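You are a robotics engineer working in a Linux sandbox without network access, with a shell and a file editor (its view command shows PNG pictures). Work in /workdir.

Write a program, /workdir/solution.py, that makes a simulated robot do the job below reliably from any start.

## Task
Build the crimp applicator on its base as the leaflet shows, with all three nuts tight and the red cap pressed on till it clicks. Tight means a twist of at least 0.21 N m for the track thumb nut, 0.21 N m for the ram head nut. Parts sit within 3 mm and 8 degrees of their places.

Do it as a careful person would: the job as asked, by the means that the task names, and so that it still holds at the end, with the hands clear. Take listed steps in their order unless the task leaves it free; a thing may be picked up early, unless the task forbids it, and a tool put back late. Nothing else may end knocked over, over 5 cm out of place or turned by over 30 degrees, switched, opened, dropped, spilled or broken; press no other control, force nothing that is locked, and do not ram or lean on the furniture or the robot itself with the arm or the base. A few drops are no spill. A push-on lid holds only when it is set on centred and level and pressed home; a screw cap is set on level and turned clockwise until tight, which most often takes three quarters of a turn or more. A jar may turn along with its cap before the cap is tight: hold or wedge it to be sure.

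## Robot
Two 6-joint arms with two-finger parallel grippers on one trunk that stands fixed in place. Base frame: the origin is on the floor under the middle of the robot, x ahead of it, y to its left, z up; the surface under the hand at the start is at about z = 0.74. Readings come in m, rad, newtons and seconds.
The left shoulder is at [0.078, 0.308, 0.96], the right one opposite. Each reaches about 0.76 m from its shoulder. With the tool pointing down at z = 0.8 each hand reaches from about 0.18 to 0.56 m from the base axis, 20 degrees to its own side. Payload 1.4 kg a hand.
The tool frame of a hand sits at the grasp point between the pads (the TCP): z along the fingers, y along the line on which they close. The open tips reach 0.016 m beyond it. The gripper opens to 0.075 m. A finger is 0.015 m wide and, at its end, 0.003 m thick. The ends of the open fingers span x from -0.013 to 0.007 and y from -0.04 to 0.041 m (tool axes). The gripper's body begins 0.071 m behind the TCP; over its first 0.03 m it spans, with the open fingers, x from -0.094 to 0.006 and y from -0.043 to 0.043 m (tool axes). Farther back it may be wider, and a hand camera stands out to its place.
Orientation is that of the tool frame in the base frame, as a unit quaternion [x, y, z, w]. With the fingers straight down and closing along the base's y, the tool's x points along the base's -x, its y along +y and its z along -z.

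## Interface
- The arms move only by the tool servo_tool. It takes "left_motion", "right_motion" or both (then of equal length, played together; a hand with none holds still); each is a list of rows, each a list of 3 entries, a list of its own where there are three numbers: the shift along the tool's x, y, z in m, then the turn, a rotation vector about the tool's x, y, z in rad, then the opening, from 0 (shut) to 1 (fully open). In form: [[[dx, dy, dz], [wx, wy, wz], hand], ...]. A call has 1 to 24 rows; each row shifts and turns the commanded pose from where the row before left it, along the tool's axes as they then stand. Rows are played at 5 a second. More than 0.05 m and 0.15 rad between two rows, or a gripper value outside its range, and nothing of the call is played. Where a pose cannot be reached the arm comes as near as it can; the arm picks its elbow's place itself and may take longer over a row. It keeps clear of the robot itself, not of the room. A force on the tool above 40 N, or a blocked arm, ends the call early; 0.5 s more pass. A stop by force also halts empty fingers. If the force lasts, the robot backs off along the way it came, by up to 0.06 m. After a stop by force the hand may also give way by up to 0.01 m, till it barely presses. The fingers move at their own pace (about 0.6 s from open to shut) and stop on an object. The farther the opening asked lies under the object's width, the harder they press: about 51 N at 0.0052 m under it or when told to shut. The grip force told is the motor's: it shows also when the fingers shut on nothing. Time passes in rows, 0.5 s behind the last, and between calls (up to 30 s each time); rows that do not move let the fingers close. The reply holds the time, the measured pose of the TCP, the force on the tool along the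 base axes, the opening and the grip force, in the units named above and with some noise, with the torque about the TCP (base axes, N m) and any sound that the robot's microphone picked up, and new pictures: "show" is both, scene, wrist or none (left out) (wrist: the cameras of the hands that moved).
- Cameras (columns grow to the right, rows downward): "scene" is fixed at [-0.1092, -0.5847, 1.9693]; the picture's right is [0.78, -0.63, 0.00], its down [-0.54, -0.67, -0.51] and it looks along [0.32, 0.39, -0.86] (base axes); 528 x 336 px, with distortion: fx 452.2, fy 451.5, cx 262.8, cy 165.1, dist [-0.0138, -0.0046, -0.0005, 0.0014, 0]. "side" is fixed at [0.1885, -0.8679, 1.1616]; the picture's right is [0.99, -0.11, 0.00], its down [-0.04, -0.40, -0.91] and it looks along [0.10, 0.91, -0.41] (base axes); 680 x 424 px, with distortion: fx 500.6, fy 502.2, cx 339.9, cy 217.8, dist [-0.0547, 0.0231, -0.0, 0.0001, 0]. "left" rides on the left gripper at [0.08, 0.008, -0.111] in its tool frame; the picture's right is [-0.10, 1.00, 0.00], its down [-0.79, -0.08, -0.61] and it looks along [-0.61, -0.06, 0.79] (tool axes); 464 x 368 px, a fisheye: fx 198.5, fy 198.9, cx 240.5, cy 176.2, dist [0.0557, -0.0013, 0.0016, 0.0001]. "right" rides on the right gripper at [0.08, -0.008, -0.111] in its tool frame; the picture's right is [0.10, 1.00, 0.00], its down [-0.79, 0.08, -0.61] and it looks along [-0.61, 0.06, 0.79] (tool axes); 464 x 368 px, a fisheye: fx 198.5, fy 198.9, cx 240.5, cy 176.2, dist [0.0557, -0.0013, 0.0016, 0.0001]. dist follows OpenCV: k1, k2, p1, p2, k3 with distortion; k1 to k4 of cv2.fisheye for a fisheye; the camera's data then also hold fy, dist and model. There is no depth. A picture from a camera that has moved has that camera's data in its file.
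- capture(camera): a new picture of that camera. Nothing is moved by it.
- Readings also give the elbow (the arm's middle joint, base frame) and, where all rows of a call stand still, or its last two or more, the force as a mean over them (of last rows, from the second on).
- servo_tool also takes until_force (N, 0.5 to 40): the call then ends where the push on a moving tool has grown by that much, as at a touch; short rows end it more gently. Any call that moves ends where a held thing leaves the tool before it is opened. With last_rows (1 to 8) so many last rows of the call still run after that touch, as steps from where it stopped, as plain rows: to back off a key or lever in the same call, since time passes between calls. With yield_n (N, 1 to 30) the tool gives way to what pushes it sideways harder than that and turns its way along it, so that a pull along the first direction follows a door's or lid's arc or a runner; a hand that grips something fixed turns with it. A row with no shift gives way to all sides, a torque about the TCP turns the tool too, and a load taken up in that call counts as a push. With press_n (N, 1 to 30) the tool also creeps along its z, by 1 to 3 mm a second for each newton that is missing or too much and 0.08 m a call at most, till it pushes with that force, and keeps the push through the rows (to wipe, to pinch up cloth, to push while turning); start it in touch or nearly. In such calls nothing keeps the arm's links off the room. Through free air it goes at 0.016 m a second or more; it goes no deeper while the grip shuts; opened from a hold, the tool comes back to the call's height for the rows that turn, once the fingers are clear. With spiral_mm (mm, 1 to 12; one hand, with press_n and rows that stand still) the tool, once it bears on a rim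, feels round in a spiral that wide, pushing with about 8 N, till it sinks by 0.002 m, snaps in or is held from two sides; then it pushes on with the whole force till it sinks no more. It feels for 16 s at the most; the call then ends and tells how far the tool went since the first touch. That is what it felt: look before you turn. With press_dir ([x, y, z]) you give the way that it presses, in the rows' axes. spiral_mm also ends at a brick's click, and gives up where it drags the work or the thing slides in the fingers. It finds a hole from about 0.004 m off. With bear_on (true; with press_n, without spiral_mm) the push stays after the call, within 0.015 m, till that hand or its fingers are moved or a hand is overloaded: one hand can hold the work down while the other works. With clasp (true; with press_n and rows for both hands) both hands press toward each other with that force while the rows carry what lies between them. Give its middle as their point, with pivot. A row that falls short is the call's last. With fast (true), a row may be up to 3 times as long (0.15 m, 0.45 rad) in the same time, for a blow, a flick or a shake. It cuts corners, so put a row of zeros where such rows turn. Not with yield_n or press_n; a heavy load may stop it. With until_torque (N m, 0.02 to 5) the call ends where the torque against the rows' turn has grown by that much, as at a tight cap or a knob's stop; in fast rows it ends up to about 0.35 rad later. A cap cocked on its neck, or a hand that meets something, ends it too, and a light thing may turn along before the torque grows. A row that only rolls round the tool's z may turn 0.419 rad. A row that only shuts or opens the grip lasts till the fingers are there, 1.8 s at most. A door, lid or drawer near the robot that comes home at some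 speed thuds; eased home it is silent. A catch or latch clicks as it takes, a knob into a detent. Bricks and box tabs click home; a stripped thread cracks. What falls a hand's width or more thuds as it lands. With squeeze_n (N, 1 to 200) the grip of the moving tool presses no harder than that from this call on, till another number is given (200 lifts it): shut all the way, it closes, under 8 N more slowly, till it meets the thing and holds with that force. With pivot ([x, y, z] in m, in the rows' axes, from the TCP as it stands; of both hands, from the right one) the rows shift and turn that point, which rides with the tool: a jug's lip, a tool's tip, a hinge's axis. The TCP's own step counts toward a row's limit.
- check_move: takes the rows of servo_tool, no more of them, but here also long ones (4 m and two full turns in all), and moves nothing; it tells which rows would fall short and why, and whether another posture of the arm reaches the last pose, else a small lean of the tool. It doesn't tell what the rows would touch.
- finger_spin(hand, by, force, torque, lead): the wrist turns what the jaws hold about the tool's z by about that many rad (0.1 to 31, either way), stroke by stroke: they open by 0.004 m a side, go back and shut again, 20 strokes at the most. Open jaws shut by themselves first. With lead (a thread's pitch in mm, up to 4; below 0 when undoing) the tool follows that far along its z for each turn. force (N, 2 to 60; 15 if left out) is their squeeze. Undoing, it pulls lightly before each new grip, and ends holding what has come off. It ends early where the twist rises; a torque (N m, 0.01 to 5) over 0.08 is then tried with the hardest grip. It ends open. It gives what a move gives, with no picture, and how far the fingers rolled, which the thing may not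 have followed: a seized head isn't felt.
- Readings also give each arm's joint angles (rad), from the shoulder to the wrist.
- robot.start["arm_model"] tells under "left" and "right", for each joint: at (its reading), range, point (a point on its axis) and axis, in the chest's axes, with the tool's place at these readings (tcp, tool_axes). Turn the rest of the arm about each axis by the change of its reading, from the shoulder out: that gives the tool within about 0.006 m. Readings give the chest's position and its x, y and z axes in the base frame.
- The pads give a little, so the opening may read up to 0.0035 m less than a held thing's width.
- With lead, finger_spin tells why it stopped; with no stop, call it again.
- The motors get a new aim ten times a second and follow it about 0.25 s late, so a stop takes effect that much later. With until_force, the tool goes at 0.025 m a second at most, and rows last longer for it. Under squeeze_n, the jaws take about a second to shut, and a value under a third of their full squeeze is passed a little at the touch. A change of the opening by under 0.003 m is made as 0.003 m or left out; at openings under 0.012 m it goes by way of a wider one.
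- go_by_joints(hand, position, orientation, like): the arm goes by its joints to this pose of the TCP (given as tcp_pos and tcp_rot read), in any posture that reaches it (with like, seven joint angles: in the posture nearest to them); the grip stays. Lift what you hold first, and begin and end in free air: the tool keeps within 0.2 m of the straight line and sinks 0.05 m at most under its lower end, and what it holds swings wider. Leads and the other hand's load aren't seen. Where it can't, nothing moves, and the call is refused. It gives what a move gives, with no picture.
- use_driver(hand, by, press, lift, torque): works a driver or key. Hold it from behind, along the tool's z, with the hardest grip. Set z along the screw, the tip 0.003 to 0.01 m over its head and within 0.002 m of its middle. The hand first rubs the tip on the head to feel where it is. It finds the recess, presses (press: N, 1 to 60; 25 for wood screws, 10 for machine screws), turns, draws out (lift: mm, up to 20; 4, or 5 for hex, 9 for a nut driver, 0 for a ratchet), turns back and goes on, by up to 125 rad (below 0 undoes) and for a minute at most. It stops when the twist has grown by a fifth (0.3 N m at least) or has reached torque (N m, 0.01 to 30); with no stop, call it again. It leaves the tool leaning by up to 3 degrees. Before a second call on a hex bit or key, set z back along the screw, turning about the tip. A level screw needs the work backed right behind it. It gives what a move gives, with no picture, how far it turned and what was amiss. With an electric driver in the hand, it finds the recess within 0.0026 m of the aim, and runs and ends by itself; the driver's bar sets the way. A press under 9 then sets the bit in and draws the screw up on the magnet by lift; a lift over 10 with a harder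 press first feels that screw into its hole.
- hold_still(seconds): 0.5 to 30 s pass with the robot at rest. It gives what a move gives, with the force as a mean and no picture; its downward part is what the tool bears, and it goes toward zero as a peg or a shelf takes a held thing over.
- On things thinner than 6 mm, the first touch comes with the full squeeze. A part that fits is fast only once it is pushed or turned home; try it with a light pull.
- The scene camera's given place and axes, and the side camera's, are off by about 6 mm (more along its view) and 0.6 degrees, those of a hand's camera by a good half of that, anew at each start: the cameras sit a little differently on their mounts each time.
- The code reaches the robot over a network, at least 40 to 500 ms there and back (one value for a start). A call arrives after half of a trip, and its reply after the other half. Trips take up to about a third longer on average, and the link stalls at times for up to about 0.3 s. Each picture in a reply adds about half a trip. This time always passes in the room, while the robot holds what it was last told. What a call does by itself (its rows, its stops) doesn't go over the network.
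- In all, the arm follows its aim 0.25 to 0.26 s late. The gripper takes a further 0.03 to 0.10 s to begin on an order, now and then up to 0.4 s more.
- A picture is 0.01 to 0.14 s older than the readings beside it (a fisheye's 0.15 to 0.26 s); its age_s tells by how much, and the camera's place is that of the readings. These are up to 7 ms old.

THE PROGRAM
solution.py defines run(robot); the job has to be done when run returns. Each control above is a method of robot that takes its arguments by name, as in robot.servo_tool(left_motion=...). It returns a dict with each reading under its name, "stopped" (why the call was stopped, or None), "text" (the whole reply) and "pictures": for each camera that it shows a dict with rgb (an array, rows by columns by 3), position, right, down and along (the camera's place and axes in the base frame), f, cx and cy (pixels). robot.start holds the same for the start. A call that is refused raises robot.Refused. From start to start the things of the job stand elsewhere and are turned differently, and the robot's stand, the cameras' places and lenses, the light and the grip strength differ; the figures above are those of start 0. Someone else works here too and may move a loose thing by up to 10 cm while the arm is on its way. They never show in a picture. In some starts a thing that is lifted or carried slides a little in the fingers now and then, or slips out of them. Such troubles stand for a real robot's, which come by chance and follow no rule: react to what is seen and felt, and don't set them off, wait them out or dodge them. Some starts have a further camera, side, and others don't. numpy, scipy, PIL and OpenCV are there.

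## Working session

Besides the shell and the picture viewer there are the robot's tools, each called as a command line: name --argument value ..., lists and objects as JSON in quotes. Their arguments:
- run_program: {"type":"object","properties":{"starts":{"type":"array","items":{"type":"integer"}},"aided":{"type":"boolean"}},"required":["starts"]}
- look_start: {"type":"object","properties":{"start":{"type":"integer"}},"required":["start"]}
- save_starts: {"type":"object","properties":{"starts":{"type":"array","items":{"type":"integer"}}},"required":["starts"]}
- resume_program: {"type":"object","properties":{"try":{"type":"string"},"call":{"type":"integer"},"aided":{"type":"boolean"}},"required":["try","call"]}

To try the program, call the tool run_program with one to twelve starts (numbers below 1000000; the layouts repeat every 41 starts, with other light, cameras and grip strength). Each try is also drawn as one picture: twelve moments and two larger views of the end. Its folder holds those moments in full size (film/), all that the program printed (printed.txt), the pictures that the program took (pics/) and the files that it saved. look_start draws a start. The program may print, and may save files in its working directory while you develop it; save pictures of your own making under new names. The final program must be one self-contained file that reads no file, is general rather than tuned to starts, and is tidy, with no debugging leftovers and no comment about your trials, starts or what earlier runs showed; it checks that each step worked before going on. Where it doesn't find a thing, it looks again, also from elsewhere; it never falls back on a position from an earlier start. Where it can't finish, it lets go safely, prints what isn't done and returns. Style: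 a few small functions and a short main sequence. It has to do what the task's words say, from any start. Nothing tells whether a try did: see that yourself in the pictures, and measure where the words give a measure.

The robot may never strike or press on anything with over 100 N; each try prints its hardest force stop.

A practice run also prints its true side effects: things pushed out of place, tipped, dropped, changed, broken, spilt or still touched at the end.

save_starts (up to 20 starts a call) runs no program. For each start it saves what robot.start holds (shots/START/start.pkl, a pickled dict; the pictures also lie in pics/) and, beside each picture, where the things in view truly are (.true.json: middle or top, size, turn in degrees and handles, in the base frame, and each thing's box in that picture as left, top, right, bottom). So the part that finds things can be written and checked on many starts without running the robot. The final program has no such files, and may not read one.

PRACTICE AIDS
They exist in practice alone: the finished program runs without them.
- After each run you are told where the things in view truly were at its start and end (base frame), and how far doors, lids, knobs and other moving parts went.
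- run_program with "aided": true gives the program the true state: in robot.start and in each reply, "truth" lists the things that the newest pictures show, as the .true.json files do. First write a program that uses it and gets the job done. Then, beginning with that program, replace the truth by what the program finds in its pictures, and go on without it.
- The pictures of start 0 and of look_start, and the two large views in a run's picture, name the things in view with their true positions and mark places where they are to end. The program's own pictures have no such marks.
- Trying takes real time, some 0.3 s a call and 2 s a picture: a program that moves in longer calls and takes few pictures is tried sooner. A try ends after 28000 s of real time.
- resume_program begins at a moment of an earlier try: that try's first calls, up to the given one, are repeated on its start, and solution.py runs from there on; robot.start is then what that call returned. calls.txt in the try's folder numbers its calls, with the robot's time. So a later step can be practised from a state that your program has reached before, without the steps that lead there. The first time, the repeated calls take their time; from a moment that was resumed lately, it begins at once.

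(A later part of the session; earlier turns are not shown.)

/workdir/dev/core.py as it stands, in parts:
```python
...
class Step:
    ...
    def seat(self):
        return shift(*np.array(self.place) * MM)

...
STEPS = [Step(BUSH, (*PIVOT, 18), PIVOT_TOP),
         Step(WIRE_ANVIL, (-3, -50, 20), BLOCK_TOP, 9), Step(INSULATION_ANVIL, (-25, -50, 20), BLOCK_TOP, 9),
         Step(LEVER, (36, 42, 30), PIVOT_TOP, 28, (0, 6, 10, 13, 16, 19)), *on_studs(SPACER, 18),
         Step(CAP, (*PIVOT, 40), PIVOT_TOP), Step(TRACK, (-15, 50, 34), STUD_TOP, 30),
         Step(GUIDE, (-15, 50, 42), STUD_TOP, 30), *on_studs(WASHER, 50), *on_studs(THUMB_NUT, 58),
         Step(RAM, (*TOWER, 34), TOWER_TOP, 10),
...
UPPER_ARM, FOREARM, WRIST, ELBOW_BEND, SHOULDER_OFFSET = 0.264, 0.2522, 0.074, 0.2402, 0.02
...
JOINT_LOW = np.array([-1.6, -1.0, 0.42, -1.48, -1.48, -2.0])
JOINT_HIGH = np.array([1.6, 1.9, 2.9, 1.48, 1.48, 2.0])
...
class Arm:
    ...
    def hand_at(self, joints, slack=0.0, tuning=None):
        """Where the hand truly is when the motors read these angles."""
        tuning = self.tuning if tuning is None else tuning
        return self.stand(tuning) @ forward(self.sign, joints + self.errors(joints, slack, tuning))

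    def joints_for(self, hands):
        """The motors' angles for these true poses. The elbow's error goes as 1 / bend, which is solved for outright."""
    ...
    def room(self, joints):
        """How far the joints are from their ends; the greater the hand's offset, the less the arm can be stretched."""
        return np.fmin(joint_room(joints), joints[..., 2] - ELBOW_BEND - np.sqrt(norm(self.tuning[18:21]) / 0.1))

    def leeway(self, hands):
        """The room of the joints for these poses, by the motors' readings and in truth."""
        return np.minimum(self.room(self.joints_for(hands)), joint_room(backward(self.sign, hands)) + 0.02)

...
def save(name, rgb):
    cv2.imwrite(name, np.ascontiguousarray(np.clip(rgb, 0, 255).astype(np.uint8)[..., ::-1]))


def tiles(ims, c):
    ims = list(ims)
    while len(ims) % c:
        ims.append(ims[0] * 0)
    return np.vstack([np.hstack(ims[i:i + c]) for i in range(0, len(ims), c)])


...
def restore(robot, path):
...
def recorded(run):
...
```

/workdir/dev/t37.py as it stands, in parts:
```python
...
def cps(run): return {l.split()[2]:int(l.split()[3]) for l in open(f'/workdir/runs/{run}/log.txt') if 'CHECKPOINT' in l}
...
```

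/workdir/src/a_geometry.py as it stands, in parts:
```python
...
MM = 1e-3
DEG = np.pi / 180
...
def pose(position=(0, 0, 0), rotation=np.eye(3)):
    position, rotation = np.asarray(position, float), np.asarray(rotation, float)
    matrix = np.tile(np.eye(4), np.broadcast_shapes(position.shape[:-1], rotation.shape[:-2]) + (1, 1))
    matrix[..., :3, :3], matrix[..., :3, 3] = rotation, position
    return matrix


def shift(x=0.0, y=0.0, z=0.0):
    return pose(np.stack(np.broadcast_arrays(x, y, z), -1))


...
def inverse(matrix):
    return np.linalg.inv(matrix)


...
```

```bash
cd /workdir/dev && export OMP_NUM_THREADS=1 && cat > t92.py <<'EOF'
from t37 import *
run='065_start220'; c=cps(run); bench=restore(Rb,f'/workdir/runs/{run}/cp_6.pkl'); arm=bench.arms[0]
V=[d for d in recorded(run) if c['6']<d['call']<=c['7']]
for d in V:
    j=arm.joints_for(d['hand']); print(d['call'],d['load'] and d['load'][0],d['hand'][:3,3]*1000,j/DEG,arm.room(j).round(3))
d=[d for d in V if d['load']][1]; step=STEPS[7]
for off in ((0,0,0),(-3.3,-10.82,1.62)):
    base=pose(np.array(off)*MM)@bench.base
    goal=base@shift(0,0,(step.entry-step.place[2])*MM)@step.seat@inverse(d['load'][1])
    j=arm.joints_for(goal); print(off,goal[:3,3]*1000,j/DEG,arm.room(j), arm.leeway(goal))
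    j=arm.joints_for(goal @ inverse(arm.hand_at(j, 1.0)) @ arm.hand_at(j)); print(j/DEG)
print(JOINT_LOW/DEG,JOINT_HIGH/DEG,ELBOW_BEND/DEG, arm.tuning[18:21])
save('/workdir/v/a.png',tiles([d['picture']['rgb'] for d in V if d['load']][:6],3))
EOF
python t92.py; sed -n '/^def backward/,/^def jacobian/p' ../src/a_geometry.py; sed -n '394,404p' ../runs/065_start220/calls.txt
```

```text
381 None [478.77 359.09 806.53] [ 12.29  34.63 100.58  28.65  21.59  44.7 ] 0.98
383 None [473.85 357.9  811.97] [ -5.1   26.7  126.91 -10.81 -44.42 -47.79] 0.685
386 None [443.49 375.96 794.33] [ 24.96  49.01  85.63  55.27  19.49 -64.22] 0.515
392 feed track [440.79 362.14 765.38] [ 23.48  51.29  89.26  49.1   20.09 -65.29] 0.623
396 feed track [572.28 159.13 822.75] [  -8.07   67.08   38.87   73.88    9.6  -105.11] 0.166
400 feed track [565.74 155.31 805.11] [ -10.53   70.39   34.75   77.22    3.39 -107.2 ] 0.129
402 feed track [373.1   56.42 947.81] [-40.13  17.09  92.13  50.6  -13.41 -37.68] 0.597
403 feed track [372.97  56.54 947.75] [-40.13  17.05  92.19  50.58 -13.41 -37.68] 0.597
406 feed track [571.8   60.92 845.9 ] [ -15.2    67.79   36.73   67.99   21.18 -106.76] 0.137
415 None [575.87  64.66 829.89] [ -14.71   68.78   38.45   64.97   21.19 -106.42] 0.143
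(0, 0, 0) [571.76  67.11 830.03] [ -14.34   67.8    40.6    64.65   22.11 -106.55] 0.1403101041909336 0.1403101041909336
[ -14.26   67.82   40.58   64.64   22.11 -106.54]
(-3.3, -10.82, 1.62) [568.46  56.29 831.65] [ -15.58   67.23   41.37   63.95   21.97 -107.88] 0.1170938994123123 0.1170938994123123
[ -15.5    67.24   41.35   63.93   21.97 -107.87]
[ -91.67  -57.3    24.06  -84.8   -84.8  -114.59] [ 91.67 108.86 166.16  84.8   84.8  114.59] 13.762446239042374 [ 0.  0. -0.]
394 869.8 s go_by_joints
395 874.2 s servo_tool
396 875.1 s servo_tool
397 878.4 s servo_tool
398 881.7 s servo_tool
399 887.2 s servo_tool
400 888.1 s servo_tool
401 892.5 s servo_tool
402 893.4 s servo_tool
403 896.3 s servo_tool
404 897.6 s go_by_joints
```

View /workdir/v/a.png

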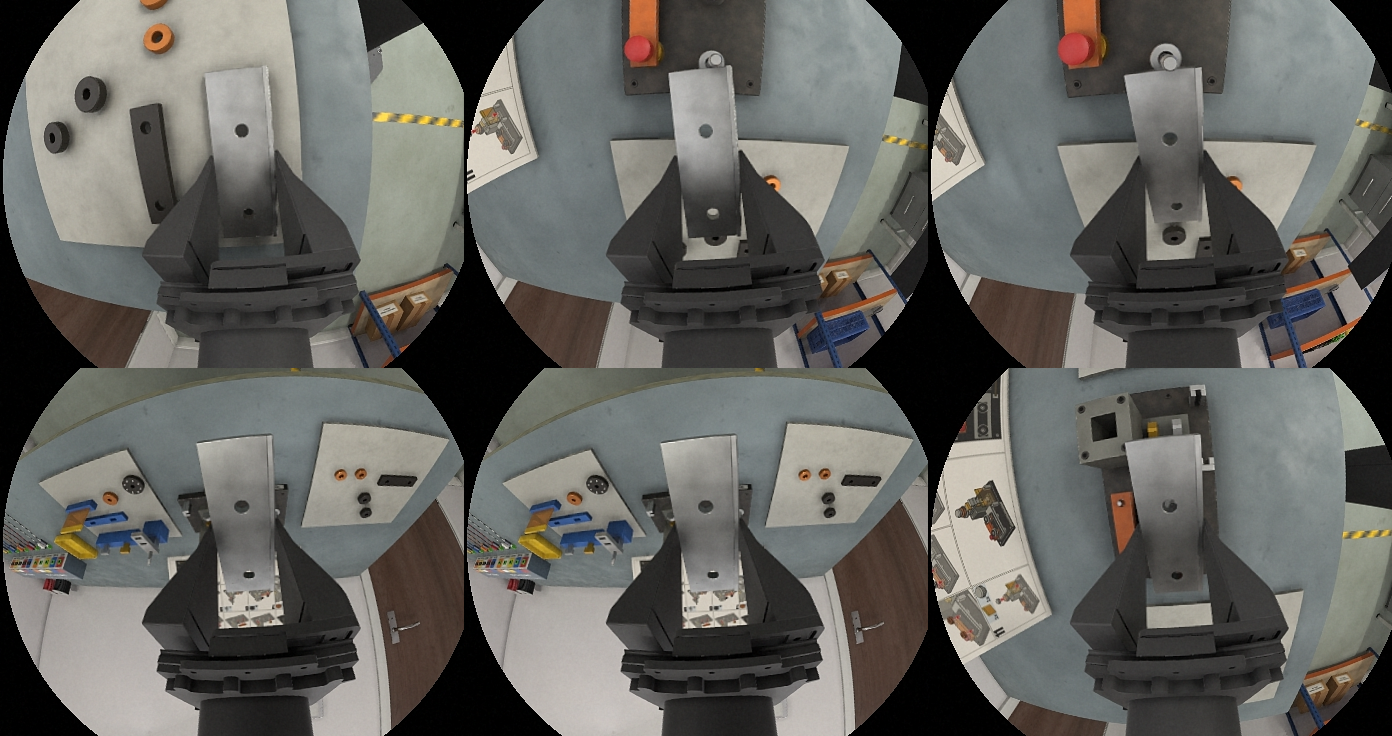

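```bash
cd /workdir && ls && wc -l src/*.py && cat src/e_arm.py
```

```text
build.py
dev
final.py
final_v1.py
pics
runs
shots
solution.py
src
src_bak_049
src_bak_050
src_bak_054
src_bak_056
src_bak_060
src_bak_067
start0
up.py
v
   266 src/a_geometry.py
   227 src/b_models.py
   101 src/c_hand.py
   203 src/d_vision.py
   284 src/e_arm.py
   206 src/f_calibrate.py
   112 src/g_bench.py
   249 src/h_finding.py
   244 src/i_planning.py
   261 src/j_looking.py
    75 src/k_dragging.py
   136 src/l_handling.py
   263 src/m_mounting.py
   104 src/n_screwing.py
    98 src/p_job.py
    14 src/z_run.py
  2843 total


# ---------------------------------------------------------------- one arm

FRICTION = np.array([0.17, 0.8, 0.33, 0.22, 0.25, 0.2]) * DEG
STIFFNESS = np.array([80.0, 80, 80, 20, 12, 10])
BACKLASH = 0.16 * DEG
SHOULDER = np.array([0, 1, 0, 0, 0, 0])
PARKED = np.array([0, 0.1, 1.62, 1.42, 0, 0])
# An arm's joint zeros, sag, backlash, offset, stand and camera mount: their usual values, and the doubts about them.
USUAL_TUNING = np.r_[0, -0.6, 0.4, 0, 0, 0, 0, 0.06, 0, 0.45, 0.45, np.zeros(11), -0.5, np.zeros(7)] * DEG
TUNING_DOUBT = np.r_[np.array([0.5, 0.9, 0.9, 2.5, 1.5, 2.5, 0.01, 0.04, 0.07, 0.25, 0.3, 0.01]) * DEG,
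                     np.array([0.2, 0.04, 0.04, 0.04, 0.04, 0.1]) * DEG, spread(20, 0.4), spread(3.5, 0.4)]


class Arm:
    def __init__(self, robot, side):
        self.robot, self.side, self.sign = robot, side, {"right": 1, "left": -1}[side]
        self.tuning, self.slack, self.droop = USUAL_TUNING, np.zeros(6), np.zeros(6)
        self.joints, self.grip, self.load, self.stop, self.heard = None, 1.0, None, "", ""
        self.trail, self.setbacks = [], []  # the stops of its last journey; poses from which things went wrong
        self.adrift = np.inf                # the calls since the commanded pose was last known exactly
        self.read(robot.start)
        self.aim = self.errand = forward(self.sign, self.joints)
        self.told_mount = inverse(self.aim) @ camera_pose(robot.start["pictures"][side])
        self.sight = View(robot.start["pictures"][side], self.told_mount)

    def read(self, reply):
        """Takes in a reply; the joint angles are sharpened with the finer reading of the hand's pose."""
        self.reply = reply
        angles = np.array(reply[self.side + "_joint angles"])[[0, 1, 3, 4, 5, 6]] - [0, 0, 0, 0, np.pi / 2, 0]
        joints = angles * [self.sign, 1, 1, 1, self.sign, self.sign]
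        told = pose(reply[self.side + "_tcp_pos"], Rotation.from_quat(reply[self.side + "_tcp_rot"]).as_matrix())
        noise = np.r_[spread(0.1, 0.07), np.full(6, 0.04 * DEG)]
        rates = np.vstack([jacobian(self.sign, joints), np.eye(6)]) / noise[:, None]
        errors = np.r_[gap(told, forward(self.sign, joints)), np.zeros(6)] / noise
        self.pass_through(joints + np.linalg.lstsq(rates, errors, rcond=None)[0])
        self.width, self.force = reply[self.side + "_width"], np.array(reply[self.side + "_wrist_force"])

    def call(self, tool, **arguments):
        try:
            reply = getattr(self.robot, tool)(**arguments)
        except self.robot.Refused as refusal:
            raise Trouble(f"the {self.side} arm refused a move: {refusal}") from None
        self.adrift += 1
        self.heard += " ".join(line for line in reply["text"].split("\n") if line.startswith("heard"))
        if "heard" in reply["text"]:
            note("  ", [line for line in reply["text"].split("\n") if "heard" in line])
        return reply

    def pass_through(self, joints):
        if self.joints is not None:
            self.slack = np.clip(self.slack + (joints - self.joints) / BACKLASH, -1, 1)
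        self.joints = joints

    def errors(self, joints, slack, tuning):
        """How far the joints truly are from their readings; the hand's offset comes about through them, too."""
        offsets = (backward(self.sign, pose(tuning[18:21] / 1000) @ forward(self.sign, joints)) - joints) * 1000
        return tuning[:6] + tuning[6:12] * weight_levers(joints) - tuning[12:18] * slack + offsets

    def stand(self, tuning):
        foot = pose(shoulder(self.sign))
        return nudged(foot, np.r_[0, 0, 0, tuning[21:24]]) @ inverse(foot)

    def hand_at(self, joints, slack=0.0, tuning=None):
        """Where the hand truly is when the motors read these angles."""
        tuning = self.tuning if tuning is None else tuning
        return self.stand(tuning) @ forward(self.sign, joints + self.errors(joints, slack, tuning))

    def joints_for(self, hands):
        """The motors' angles for these true poses. The elbow's error goes as 1 / bend, which is solved for outright."""
        true = joints = backward(self.sign, inverse(self.stand(self.tuning)) @ hands)
        for _ in range(3):
            errors = self.errors(joints, 0.0, self.tuning)
            true_bend, bend, error = true[..., 2] - ELBOW_BEND, joints[..., 2] - ELBOW_BEND, errors[..., 2]
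            with np.errstate(invalid="ignore"):
                rest = (np.sqrt(true_bend ** 2 - 4 * error * bend) - true_bend) / 2 + error
            joints = true - errors + rest[..., None] * [0, -0.5, 1, -0.5, 0, 0]
        return joints

    def room(self, joints):
        """How far the joints are from their ends; the greater the hand's offset, the less the arm can be stretched."""
        return np.fmin(joint_room(joints), joints[..., 2] - ELBOW_BEND - np.sqrt(norm(self.tuning[18:21]) / 0.1))

    def leeway(self, hands):
        """The room of the joints for these poses, by the motors' readings and in truth."""
        return np.minimum(self.room(self.joints_for(hands)), joint_room(backward(self.sign, hands)) + 0.02)

    def reach(self, hand):
        joints = self.joints_for(hand)
        if self.room(joints) < -0.08:
            raise Trouble(f"the {self.side} arm can't reach there")
        return joints

    def wariness(self, hands):
        """What it costs to hold the hand again as it was held when things went wrong."""
        return sum(2.0 * (norm(apart[:, :2, 3]) < 0.045) * (norm(apart[:, :3, :3].reshape(-1, 9)) < 0.3)
                   for apart in (hands - bad for bad in self.setbacks))

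    @property
    def hand(self):
        return self.hand_at(self.joints, self.slack)

    @property
    def mount(self):
        return nudged(self.told_mount, self.tuning[24:])

    def would_see(self, hands, points):
        """For each pose of the open hand and each point: whether the camera would have it in its picture."""
        local, sight = carry(inverse(hands), points).reshape(-1, 3), self.sight.moved(self.mount)
        shown = sight.within(sight.project(local), 12)
        shown[shown] = ~hidden(sight.eye, local[shown], hand_shape(75).planes, -3 * MM)
        return shown.reshape(len(hands), -1)

    def body(self):
        """The hand and what it holds, as things in the room."""
        things = [(hand_with_camera(round(self.width / MM)), self.hand)]
        return things + [(self.load.shape, self.hand @ self.load.in_hand)] if self.load else things

    def zones(self):
        return [(LINK_ZONE, at) for at in links(self.sign, self.joints)] + [(HAND_ZONE, self.hand)]

    def look(self):
        """A picture from the hand's camera, taken again if the arm had not come to rest."""
        for _ in range(4):
            before = self.joints
            reply = self.call("servo_tool", **{self.side + "_motion": [[[0, 0, 0], [0, 0, 0], self.grip]]}, show="wrist")
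            self.read(reply)
            if np.abs(self.joints - before).max() < 0.5 * DEG:
                break
            note("  not at rest", (self.joints - before) / DEG)
        picture = reply["pictures"][self.side]
        record(self, reply)
        riders = [(hand_shape(round(self.width / MM)), self.hand)]
        if self.load:
            riders.append((self.load.shape, self.hand @ self.load.in_hand))
        return View(picture, self.hand @ self.mount, riders)

    def send(self, aims, grip=None, rest=2, **options):
        """Plays the motor aims as rows, with one grip for all or one for each. Returns whether all were played."""
        targets = list(forward(self.sign, np.reshape(aims, (-1, 6))))
        grips = np.clip(np.broadcast_to(self.grip if grip is None else grip, max(len(targets), 1)), 0, 1).tolist()
        limits = np.array([0.048, 0.145]) * (3 if options.get("fast") else 1)
        last, rows, self.grip, self.stop = self.aim, [], grips[-1], ""
        for target, opening in zip(targets, grips):
            start, way = last, gap(target, last)
            count = int((norm(way.reshape(2, 3)) / limits).max()) + 1
            for i in range(count):
                following = nudged(start, way * (i + 1) / count)
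                last, step = following, gap(inverse(last) @ following, np.eye(4)).round(7)
                rows.append([step[:3].tolist(), step[3:].tolist(), opening])
        rows += [[[0, 0, 0], [0, 0, 0], self.grip]] * rest
        for first in range(0, len(rows), 24):
            reply = self.call("servo_tool", **{self.side + "_motion": rows[first:first + 24]}, **options)
            if reply["stopped"] or "short" in reply["text"]:
                note("stopped:", reply["stopped"], [line for line in reply["text"].split("\n") if "short" in line])
                self.read(reply)
                self.aim, self.grip, self.stop = forward(self.sign, self.joints), grips[0], reply["stopped"] or ""
                self.anchor(forward(self.sign, self.aim_for(self.joints)))
                return False
        self.aim, self.reply = last, reply
        return True

    def anchor(self, aim):
        """Aims the motors at a pose near by, so that the commanded pose is known exactly."""
        like = np.insert(self.joints * [self.sign, 1, 1, 1, self.sign, self.sign] + [0, 0, 0, 0, np.pi / 2, 0], 2, 0)
        with contextlib.suppress(Trouble):
            self.read(self.call("go_by_joints", hand=self.side, position=aim[:3, 3].tolist(), like=like.tolist(),
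                                orientation=Rotation.from_matrix(aim[:3, :3]).as_quat().tolist()))
            self.aim, self.adrift = aim, 0

    def follow(self, path, grip=None, rest=2, free=True, push=0.0):
        """Moves through the joint angles of the path, with the aims leading by the joints' friction."""
        aims, last, way = [], self.joints, np.zeros(6)
        for joints in path:
            moving = np.abs(joints - last) > 0.03 * DEG
            way, last = np.where(moving, np.sign(joints - last), way), np.where(moving, joints, last)
            aims.append(self.aim_for(joints) + way * FRICTION)
        if not self.send(np.array(aims) + push, grip, rest):
            raise Surprise(self.stop or f"the {self.side} arm fell short")
        for joints in path[:-1]:
            self.pass_through(joints)
        self.read(self.reply)
        if self.load and self.width < 2 * MM:
            raise Surprise(f"the {self.load.kind.name} has left the fingers")
        if free:
            self.droop = np.clip(self.droop + 0.4 * (path[-1] - self.joints), -1.5 * DEG, 1.5 * DEG)

    def strain(self, joints, force):
        """How far the aims must lead the joints for the hand to bear on something with this force."""
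        return jacobian(self.sign, joints)[:3].T @ force / STIFFNESS

    def aim_for(self, joints):
        """The aims that hold the joints at these angles against the weight of the arm and its load."""
        return joints + self.droop + (self.strain(joints, self.load.kind.weight * UP) if self.load else 0)

    def bear(self, joints, force, shake=0):
        """Pushes toward the posture with the force, shaking the joints loose so many times."""
        lead = self.strain(joints, force)
        aim = self.aim_for(joints) + lead + FRICTION * SHOULDER * np.sign(lead)
        signs = np.array([(1, 0, 1, -1, 1, 1), (1, 0, -1, 1, -1, -1), (-1, 0, -1, 1, -1, 1), (-1, 0, 1, -1, 1, -1)] * shake)
        if not self.send([aim, *(aim + signs.reshape(-1, 6) * (2 * FRICTION + 0.3 * DEG)), aim], rest=1):
            raise Trouble(self.stop or f"the {self.side} arm fell short")
        self.read(self.reply)

    def straight(self, start, goal, pace):
        """The joint angles along a straight line of the hand."""
        step = gap(goal, start)
        count = int(max(norm(step[:3]) / pace, norm(step[3:]) / 0.12)) + 1
        path = self.joints_for(nudged(start, np.arange(1, count + 1)[:, None] / count * step))
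        if self.room(path).min() < -0.04:
            raise Trouble(f"the {self.side} arm can't go straight there")
        return path

    def glide(self, goal, pace=10 * MM, **options):
        self.follow(self.straight(self.hand_at(self.joints), goal, pace), **options)

    def open_to(self, width, rest=3, **options):
        self.send([], width / OPENING, rest, **options)
        self.read(self.reply)

    def bulk(self, joints, things, width=None, limit=15 * MM):
        """How far the hand and its load stay from the things in these postures."""
        hands = self.hand_at(joints)
        room = clearance(hand_with_camera(round((width or self.width) / MM)), hands, things, limit)
        if self.load:
            room = np.minimum(room, clearance(self.load.shape, hands @ self.load.in_hand, things, limit))
        return room

    def between(self, start, goal, pace):
        hands = forward(self.sign, np.linspace(start, goal, 9))
        steps = gap(hands[1:], hands[:-1])
        count = max(*8 * norm(steps.reshape(-1, 2, 3)).max(0) / (pace, 0.13), np.abs(goal - start).max() / 0.11)
        return np.linspace(start, goal, int(count) + 2)[1:]

    def exits(self, joints):
        """Postures over this one: straight up if that is in reach, else by raising the shoulder."""
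        heights = np.array([0.03, 0.06, 0.1, 0.14, 0.2])
        over = self.joints_for(raised(self.hand_at(joints), heights))
        lifted = np.clip(joints + heights[:, None] / 0.45 * [0, -1, 0, 1, 0, 0], JOINT_LOW, JOINT_HIGH)
        return np.where(self.room(over)[:, None] > 0.02, over, lifted)

    def route(self, goal, things, width):
        """The shortest chain of postures that leads clear of the things."""
        hubs = [PARKED + [swing * self.sign, 0, 0, 0, 0, 0] for swing in (-0.5, 0, 0.45)]
        stops = np.array([self.joints, goal, *self.exits(self.joints), *self.exits(goal), *hubs, *self.trail])
        places = self.hand_at(stops)[:, :3, 3]
        lengths = norm(places[:, None] - places) + 0.05 * norm(stops[:, None] - stops) + 0.01
        end_rooms, clear = self.bulk(stops[:2], things, width) - 1.5 * MM, set()
        while True:
            before, chain = dijkstra(lengths, indices=1, return_predecessors=True)[1], [0]
            if before[0] < 0:
                raise Trouble(f"the {self.side} arm finds no clear way")
            while chain[-1] != 1:
                chain.append(before[chain[-1]])
            for a, b in sorted(set(zip(chain, chain[1:])) - clear):
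                leg = self.between(stops[a], stops[b], 12 * MM)
                from_ends = norm(self.hand_at(leg)[:, None, :3, 3] - places[:2])
                needed = np.minimum(14 * MM, (end_rooms + 0.15 * np.maximum(from_ends - 0.03, 0)).min(1))
                if (self.bulk(leg, things, width) < needed).any():
                    lengths[a, b] = lengths[b, a] = np.inf
                    break
                clear.add((a, b))
            else:
                return stops[chain]

    def travel(self, goal, things, width=None):
        """Goes to the posture by a way that stays clear of the things, and opens to the width as it arrives."""
        if self.room(goal) < -0.02:
            raise Trouble(f"the {self.side} arm can't reach there")
        self.errand = self.hand_at(goal)
        if self.adrift > 6:
            self.anchor(self.aim)
        if width and width < self.width - 3 * MM:
            self.open_to(width, rest=1)
        stops, path = self.route(goal, things, self.width), []
        for a, b in zip(stops, stops[1:]):
            path += [*self.between(a, b, 0.03), b]
        grips = np.full(len(path), self.grip)
        if width and width > self.width + 3 * MM:
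            cramped = np.flatnonzero(self.bulk(np.array(path[:-2] or path), things, width) < 10 * MM)
            grips[min(cramped.max(initial=-1) + 2, len(path) - 1):] = width / OPENING
        self.trail = stops
        self.follow(path, grips, rest=0)
```

```bash
cd /workdir && cat src/m_mounting.py src/p_job.py src/z_run.py
```

```text
# ---------------------------------------------------------------- setting a held part on its pins or in its slot

CATCH, SCATTER = 1.1 * MM, 0.8 * MM
LEANING_DEPTH = 6.9  # a leaning lever this far down has caught both its pins, and settles when let go of
RAM_SAG = shift(TOWER[0] * MM, 0, 55 * MM) @ turn("y", -0.9 * DEG) @ shift(-TOWER[0] * MM, 0, -55 * MM)
WIND_UP = FRICTION * np.array([-2.5, -2.5, -0.5, 1, 1, 0])[:, None]


def stud_base(bench, step, view):
    """The base's pose as the view has it; for the parts that go on the ram, as the ram tells it, which has some play."""
    base = bench.see_base(view)
    if step.entry < RAM_TOP:
        return base
    others = [(shape, base @ inverse(bench.base) @ at) for shape, at in bench.applicator(RAM_STEP)]
    base = base @ RAM_SAG
    found = fit(RAM.shape, base @ RAM_STEP.seat, [view], spread((0.4, 0.4, 0.3), (0.5, 0.5, 1.3)), others)
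    note("  ram", round(found.support, 2), found.count, mmdeg(gap(found.at, base @ RAM_STEP.seat)))
    return found.at @ inverse(RAM_STEP.seat) if found.support > 0.3 else base


class Mounting:
    """A held part on its way into its place. Heights are those of its underside over the table, in mm."""

    def __init__(self, bench, arm, step, spin):
        self.bench, self.arm, self.step, self.spin, self.part = bench, arm, step, spin, arm.load
        self.base, self.belief, self.landings = bench.base, np.ones(700), []

    def hand_for(self, height, offset=(0, 0, 0)):
        over = shift(offset[0], offset[1], (height - self.step.place[2]) * MM) @ self.step.seat @ turn("z", offset[2])
        return self.base @ over @ self.spin @ inverse(self.part.in_hand)

    @property
    def pose(self):
        return inverse(self.base @ self.step.seat) @ self.arm.hand @ self.part.in_hand @ inverse(self.spin)

    @property
    def height(self):
        return self.pose[2, 3] / MM + self.step.place[2]

    @property
    def offset(self):
        return np.r_[self.pose[:2, 3], heading(self.pose)]

    def measure(self):
        """Finds the base and the held part in one picture, so that the arm's own errors drop out."""
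        arm, view = self.arm, self.arm.look()
        self.base = stud_base(self.bench, self.step, view)
        others = [(shape, self.base @ inverse(self.bench.base) @ at) for shape, at in self.bench.applicator()]
        fit_held(arm, view, others)
        show(view, self.part.shape, arm.hand @ self.part.in_hand, [(BASE, self.base)])
        held_truth(arm, self.base)

    def peck(self, offset, force=4.0):
        """Brings every joint to its angle from the same side, then lowers the part by the shoulder alone."""
        arm, goal = self.arm, self.hand_for(self.step.entry, offset)
        joints = arm.reach(goal)
        joints = arm.reach(goal @ inverse(arm.hand_at(joints, 1.0)) @ arm.hand_at(joints))
        aim = arm.aim_for(joints)
        lower = aim + SHOULDER * (FRICTION[1] + np.array([-0.5, 0, 0.4])[:, None] * DEG)
        press = lower[-1] + arm.strain(joints, -force * UP)
        if not arm.send([*(aim - 0.7 * DEG * SHOULDER + WIND_UP), *lower, press], rest=1):
            raise Trouble("the part met something hard")
        arm.pass_through(joints - DEG)
        arm.read(arm.reply)

    @property
    def leans(self):
        return self.spin[2, 2] ** 2 < 0.995

    @property
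    def depth(self):
        return self.step.entry - self.height

    @property
    def is_astray(self):
        return norm(self.offset[:2]) > 7.5 * MM

    @property
    def is_home(self):
        return self.height < self.step.place[2] + 2.5

    def seen_depth(self):
        """How far the part is in by the camera, which the arm's give does not deceive."""
        base = self.base
        with contextlib.suppress(Surprise):
            self.measure()
        depth, self.base = self.depth, base
        note("  depth by camera %.1f" % depth)
        return depth

    def is_in(self):
        """Whether the part has found its hole. A nut sinks only as far as the thread's beginning."""
        if self.part.kind not in NUTS:
            return self.depth >= 6.5 or (self.depth > 2 and self.seen_depth() > 2.8)
        dropped = len(self.landings) > 0 and self.depth > max(np.median(self.landings), -2.5) + 3.3
        return dropped or (self.depth > 2.4 and self.seen_depth() > 2.3)

    def enter(self):
        """Pecks where the hole is likeliest to be, given the pecks that failed, till the part sinks in."""
        span = 0 if self.part.kind.is_round else self.step.span * MM
        ray = self.base[:3, :3].T @ (self.arm.hand @ self.arm.mount)[:3, 2]
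        rng = np.random.default_rng(0)
        errors = np.vstack([np.diag([0.6 * MM, 0.6 * MM, 0.6 * DEG * (span > 0)]), 1.3 * MM * ray * [1, 1, 0]])
        holes = rng.normal(size=(len(self.belief), 4)) @ errors * rng.choice([1, 1, 2.2], (len(self.belief), 1))

        def chance(aims, blur):
            apart = aims[..., None, :] - holes
            miss = np.hypot(np.abs(apart[..., 0]) + np.abs(apart[..., 2]) * span, apart[..., 1])
            return 0.9 / (1 + np.exp(np.minimum((miss - CATCH) / blur, 50)))

        self.belief, drift = np.sqrt(self.belief), np.zeros(3)
        for count in range(1, 9):
            aim = holes[(chance(holes, 0.6 * SCATTER) @ self.belief).argmax()]
            self.peck(aim - drift)
            note("  peck aim", aim / (MM, MM, DEG), "got", self.offset / (MM, MM, DEG), "h %.1f" % (self.height - self.step.entry), "F", self.arm.force)
            if self.is_in() or self.height > self.step.entry + 6:
                return self.height < self.step.entry and not self.is_astray
            miss = self.offset - aim
            self.landings.append(self.depth)
            drift += miss * (0.8 if norm(miss[:2]) > 3 * MM else 1 / (count + 1))
            self.belief *= 1 - chance(self.offset, 0.25 * MM)
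        return False

    def sink(self, height, offset, force=4.0, shake=0):
        goal = self.hand_for(max(height, self.step.place[2]), offset)
        path = self.arm.straight(self.hand_for(self.height, offset), goal, 3 * MM)
        if not shake:
            self.arm.follow(path, free=False, rest=0)
        self.arm.bear(path[-1], -force * UP, shake)
        note("  lower", self.offset / (MM, MM, DEG), "h %.1f" % (self.height - self.step.place[2]), "F", self.arm.force)

    def lower(self):
        """Takes the part down its pins or slot, shaking it past what it catches on. Tells if it got well in."""
        entry, seat, offset = self.step.entry, self.step.place[2], self.offset
        for shake in (0, 1):
            if self.depth < 9:
                self.sink(entry - 12, offset, shake=shake)
        if self.depth < 9 and self.seen_depth() < 5.5:
            return False
        if not self.is_home:
            self.sink(seat, offset)
        for shake, share in ((1, 0), (2, -0.5)):
            if not self.is_home and not self.is_astray:
                height = self.height
                self.arm.glide(self.hand_for(min(height + 4, entry - 6), share * offset), free=False, rest=0)
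                self.sink(height - 6 * shake, share * offset, 4.0 + 2 * shake, shake)
                if not self.is_home and self.height < height - 4:
                    self.sink(seat, share * offset)
        return True

    def press_home(self):
        """Pushes ever harder till the part is heard to snap on."""
        for force in (5, 8, 11, 15, 19, 24):
            if "snap" not in self.arm.heard:
                self.arm.bear(self.arm.reach(self.hand_for(self.step.place[2], self.offset)), -force * UP)
                note("  press", force, self.offset / (MM, MM, DEG), "h %.1f" % (self.height - self.step.place[2]), "F", self.arm.force)
        if "snap" not in self.arm.heard:
            raise Trouble(f"the {self.part.kind.name} does not click")

    def come_over(self):
        """Brings the part over its place, by way of a look from above all that stands on the base."""
        arm, hover = self.arm, self.step.entry + HOVER
        rise = max(carry(at, shape.vertices)[:, 2].max() for shape, at in self.bench.applicator()) - TABLE_Z - hover * MM
        self.bench.call_on(arm)
        if rise > 0:
            arm.travel(arm.exits(arm.reach(self.hand_for(hover)))[int(rise > 0.02)], self.bench.obstacles(arm))
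            self.measure()
        arm.travel(arm.joints_for(self.hand_for(hover)), self.bench.obstacles(arm))

    def go_up(self):
        with contextlib.suppress(Trouble):
            self.arm.glide(raised(self.arm.hand, (self.step.entry + HOVER - self.height) * MM), pace=5 * MM, free=False)

    def go_in(self, last_try):
        """Puts the part in from over its place. Tells whether it can be let go of."""
        self.part.tries += 1
        self.measure()
        if not self.enter():
            return False
        if self.part.kind is CAP:
            self.press_home()
        if self.part.kind in (CAP, *NUTS):
            return True
        if not self.lower() or self.is_astray:
            return False
        enough = LEANING_DEPTH if self.leans else self.step.entry - self.step.place[2] - 3
        return self.is_home or self.seen_depth() > (min(8.5, enough) if last_try else enough)

    def run(self):
        """Puts the part in and lets go of it. Tells whether it was felt to reach its seat."""
        self.arm.heard = ""
        self.come_over()
        try:
            for attempt in range(3):
                if attempt:
                    self.go_up()
                    self.arm.glide(self.hand_for(self.step.entry + HOVER), pace=5 * MM)
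                if self.go_in(attempt == 2):
                    break
            else:
                raise Trouble(f"the {self.part.kind.name} does not go in")
        except Trouble:
            self.go_up()
            raise
        felt_home = self.is_home
        self.bench.seated.append(self.step)
        self.bench.turns = 0.0
        let_go(self.arm, LEAVING_SLACK)
        return felt_home


def shows_slot(view, base, step):
    """Whether the view shows those edges of the ram that a part in this step's seat would hide."""
    ram = base @ RAM_STEP.seat
    points, tangents = view.visible(RAM.shape, ram)
    points, tangents = carry(ram, points), tangents @ ram[:3, :3].T
    behind = hidden(view.eye, points, placed_planes([(step.kind.shape, base @ step.seat)]), 1 * MM)
    note("  slot", behind.sum(), behind.any() and view.agreement(points[behind], tangents[behind]).mean().round(2))
    return behind.sum() > 8 and view.agreement(points[behind], tangents[behind]).mean() > 0.55


def seat_fits(bench, step, view, rise):
    """The part's fits in the view: so far over its seat, and at steps higher up on its pins or in its slot."""
    base = stud_base(bench, step, view)
    seat, doubt = raised(base @ step.seat, rise), spread((0.4, 0.4, 0.8), 1.5)
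    others = [(shape, base @ inverse(bench.base) @ at) for shape, at in bench.applicator(step)]
    fits = [fit(step.kind.shape, raised(seat, height * MM), [view], doubt, others, (3, 2, 2, 1.5, 1.5))
            for height in (0, *np.arange(5, step.entry - step.place[2] + 4, 2.5))]
    if step.entry == RAM_TOP and shows_slot(view, base, step):
        fits[0].likeness = 0
    note("  seat", fits[0].count, mmdeg(gap(fits[0].at, seat)), "like %.2f" % fits[0].likeness, np.array([each.support for each in fits]))
    show(view, step.kind.shape, fits[0].at)
    return fits


def unseat(bench, step, at):
    bench.seated.remove(step)
    bench.loose.append(Part(step.kind, at, 0.3, level=False, fell=at))


def check_seat(bench, arm, step, felt_home, rise=0.0):
    """Makes sure by the camera that the part sits in its place; if it does not, it counts as loose again."""
    centre, views, fits = step.kind.centre(bench.base @ step.seat), [], []
    for number in range(4):
        views.append(look_at(arm, bench, centre, [view.eye for view in views], step) if number else arm.look())
        with contextlib.suppress(Surprise):
            row = seat_fits(bench, step, views[-1], rise)
            if is_end_for_end(step.kind, row[0].at, views[-1], bench.applicator(step)):
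                unseat(bench, step, row[0].at @ HALVES[1])
                raise Trouble(f"the {step.kind.name} is on end for end")
            if row[0].count > 15:
                fits.append(row)
                low, *highs = np.mean([[each.support * (each.count > 15) for each in row] for row in fits], 0)
                if low > (max(0.25, max(highs) - 0.08) if felt_home else max(0.3, *highs)) and row[0].likeness > 0.35:
                    return
    if not fits:
        raise Surprise("the base is not where it was")
    caught = max(highs) > max(low + (0.15 if felt_home else 0.05), 0.28)
    if caught or np.mean([row[0].likeness for row in fits]) < (0.22 if felt_home else 0.35):
        unseat(bench, step, fits[-1][1 + np.argmax(highs)].at)
        raise (Trouble if caught else Surprise)(f"the {step.kind.name} is not in its seat")


# ---------------------------------------------------------------- the job

ATTEMPTS = 14


def fetch(bench, step, attempt):
    """Takes the step's part, setting it down and taking it anew as needed. Returns the arm and the part's spin."""
    for handled in range(6):
        parts = sorted((part for part in bench.loose if part.kind is step.kind and part.merit), key=lambda part: -part.merit)
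        if not parts:
            raise Surprise(f"the {step.kind.name} is not to be seen")
        part = next((part for part in parts if part.is_perched), parts[attempt // 2 % len(parts)])
        examine(bench, part, attempt + handled)
        off_seat = np.abs(gap(part.at @ part.kind.alike, bench.base @ step.seat) / spread(2.5, 8)).max(-1).min()
        if off_seat < 1 and attempt < 6 and step.kind not in (CAP, *NUTS):
            bench.loose.remove(part)
            bench.seated.append(step)
            raise Trouble(f"the {step.kind.name} has dropped into its seat")
        if make_way(bench, part):
            continue
        move = plan(bench, part, step, whim=min(attempt // 2, 3))
        take(bench, part, move, attempt)
        if move.stopover is None:
            return move.arm, move.spin
        set_down(bench, move.arm, move.stopover)
    raise Trouble(f"the {step.kind.name} does not come to lie as it should")


def notice_drops(bench):
    """Counts a part that has left the fingers as loose again, and notes where it came down if that was on the applicator."""
    for arm in bench.arms:
        if arm.load and arm.width < 2 * MM:
            part, arm.load, bench.stale = arm.load, None, True
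            fall = raised(arm.hand @ part.in_hand, -np.arange(0, 0.4, 2 * MM))
            landings = fall[clearance(part.shape, fall, bench.applicator()) < MM]
            part.fell = landings[0] if len(landings) else None
            part.at, part.merit = (on_table(arm.hand), 0) if part.fell is None else (part.fell, 0.3)
            part.level, part.rivals = False, ()
            bench.loose.append(part)


def put_in(bench, step, attempt):
    """Brings the step's part into its place from wherever it is. Returns the arm, and whether it felt the seat."""
    arm = next((arm for arm in bench.arms if arm.load), None)
    if arm:
        arm.load.tries += 1
        if bench.stale:
            bench.find_base(arm)
            fit_held(arm, arm.look(), [], swing=5)
        for spins in step.leanings[:, None] @ step.kind.alike:
            best = handiest(bench, arm, raised(bench.base @ step.seat, 2 * MM) @ spins, LEAVING_SLACK, step.descent)
            if best is not None and arm.load.tries < (8 if step.kind.is_tall else 4):
                return arm, Mounting(bench, arm, step, spins[best]).run()
        set_aside(bench, arm)
    if bench.stale:
        bench.find_base(bench.arms[0])
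        survey(bench)
    arm, spin = fetch(bench, step, attempt)
    return arm, Mounting(bench, arm, step, spin).run()


def carry_out(bench, step):
    """Does one line of the leaflet, and tries again after whatever goes wrong."""
    for arm in bench.arms:
        arm.setbacks = []
    for attempt in range(ATTEMPTS):
        note("STEP", STEPS.index(step), step.kind.name, "attempt", attempt)
        try:
            if step not in bench.seated:
                arm, felt_home = put_in(bench, step, attempt)
            else:
                arm, felt_home = bench.arms[step.place[1] < 0], False
                bench.find_base(arm)
                if step.kind in NUTS:
                    check_seat(bench, arm, step, True, PITCH * max(THREAD_TURNS - bench.turns, 0))
            if step.kind in NUTS:
                arm, felt_home = Screwing(bench, step, attempt).run(), True
            return check_seat(bench, arm, step, felt_home)
        except MISHAPS as trouble:
            note("TROUBLE", trouble, "" if isinstance(trouble, Trouble) else __import__("traceback").format_exc())
            print(f"{step.kind.name}: {trouble}")
            bench.stale |= isinstance(trouble, Surprise) or attempt % 3 == 2
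            for arm in bench.arms:
                arm.setbacks.append(arm.errand)
            notice_drops(bench)
    raise Trouble(f"gave up on the {step.kind.name}")


def leave(bench):
    """Puts down what a hand still holds and takes both hands clear."""
    for arm in 3 * bench.arms:
        with contextlib.suppress(*MISHAPS):
            if arm.load:
                set_aside(bench, arm)
        with contextlib.suppress(*MISHAPS):
            park(arm, bench.obstacles(arm))


def run(robot):
    arms, bench, to_do = [Arm(robot, "left"), Arm(robot, "right")], None, list(STEPS)
    try:
        bench = Bench(arms, calibrate(arms))
        while to_do:
            carry_out(bench, to_do[0])
            to_do.pop(0)
        print("The applicator is built: the cap has clicked and the three nuts are tight.")
    except Trouble as trouble:
        print(f"Stopped, as {trouble}. Not done: {', '.join(step.kind.name for step in to_do)}.")
    if bench:
        leave(bench)
```

```bash
cd /workdir && sed -n 385,402p runs/065_start220/calls.txt | cut -c1-400; cat dev/t92.py; grep -n "step 7\|step 8" runs/065_start220/log.txt | head
```

```text
385 857.2 s servo_tool
386 858.1 s servo_tool
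387 859.6 s servo_tool
388 862.1 s servo_tool
389 863.2 s servo_tool
390 864.3 s servo_tool
391 865.9 s servo_tool
392 866.8 s servo_tool
393 868.9 s servo_tool
394 869.8 s go_by_joints
395 874.2 s servo_tool
396 875.1 s servo_tool
397 878.4 s servo_tool
398 881.7 s servo_tool
399 887.2 s servo_tool
400 888.1 s servo_tool
401 892.5 s servo_tool
402 893.4 s servo_tool
from t37 import *
run='065_start220'; c=cps(run); bench=restore(Rb,f'/workdir/runs/{run}/cp_6.pkl'); arm=bench.arms[0]
V=[d for d in recorded(run) if c['6']<d['call']<=c['7']]
for d in V:
    j=arm.joints_for(d['hand']); print(d['call'],d['load'] and d['load'][0],d['hand'][:3,3]*1000,j/DEG,arm.room(j).round(3))
d=[d for d in V if d['load']][1]; step=STEPS[7]
for off in ((0,0,0),(-3.3,-10.82,1.62)):
    base=pose(np.array(off)*MM)@bench.base
    goal=base@shift(0,0,(step.entry-step.place[2])*MM)@step.seat@inverse(d['load'][1])
    j=arm.joints_for(goal); print(off,goal[:3,3]*1000,j/DEG,arm.room(j), arm.leeway(goal))
    j=arm.joints_for(goal @ inverse(arm.hand_at(j, 1.0)) @ arm.hand_at(j)); print(j/DEG)
print(JOINT_LOW/DEG,JOINT_HIGH/DEG,ELBOW_BEND/DEG, arm.tuning[18:21])
save('/workdir/v/a.png',tiles([d['picture']['rgb'] for d in V if d['load']][:6],3))
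```

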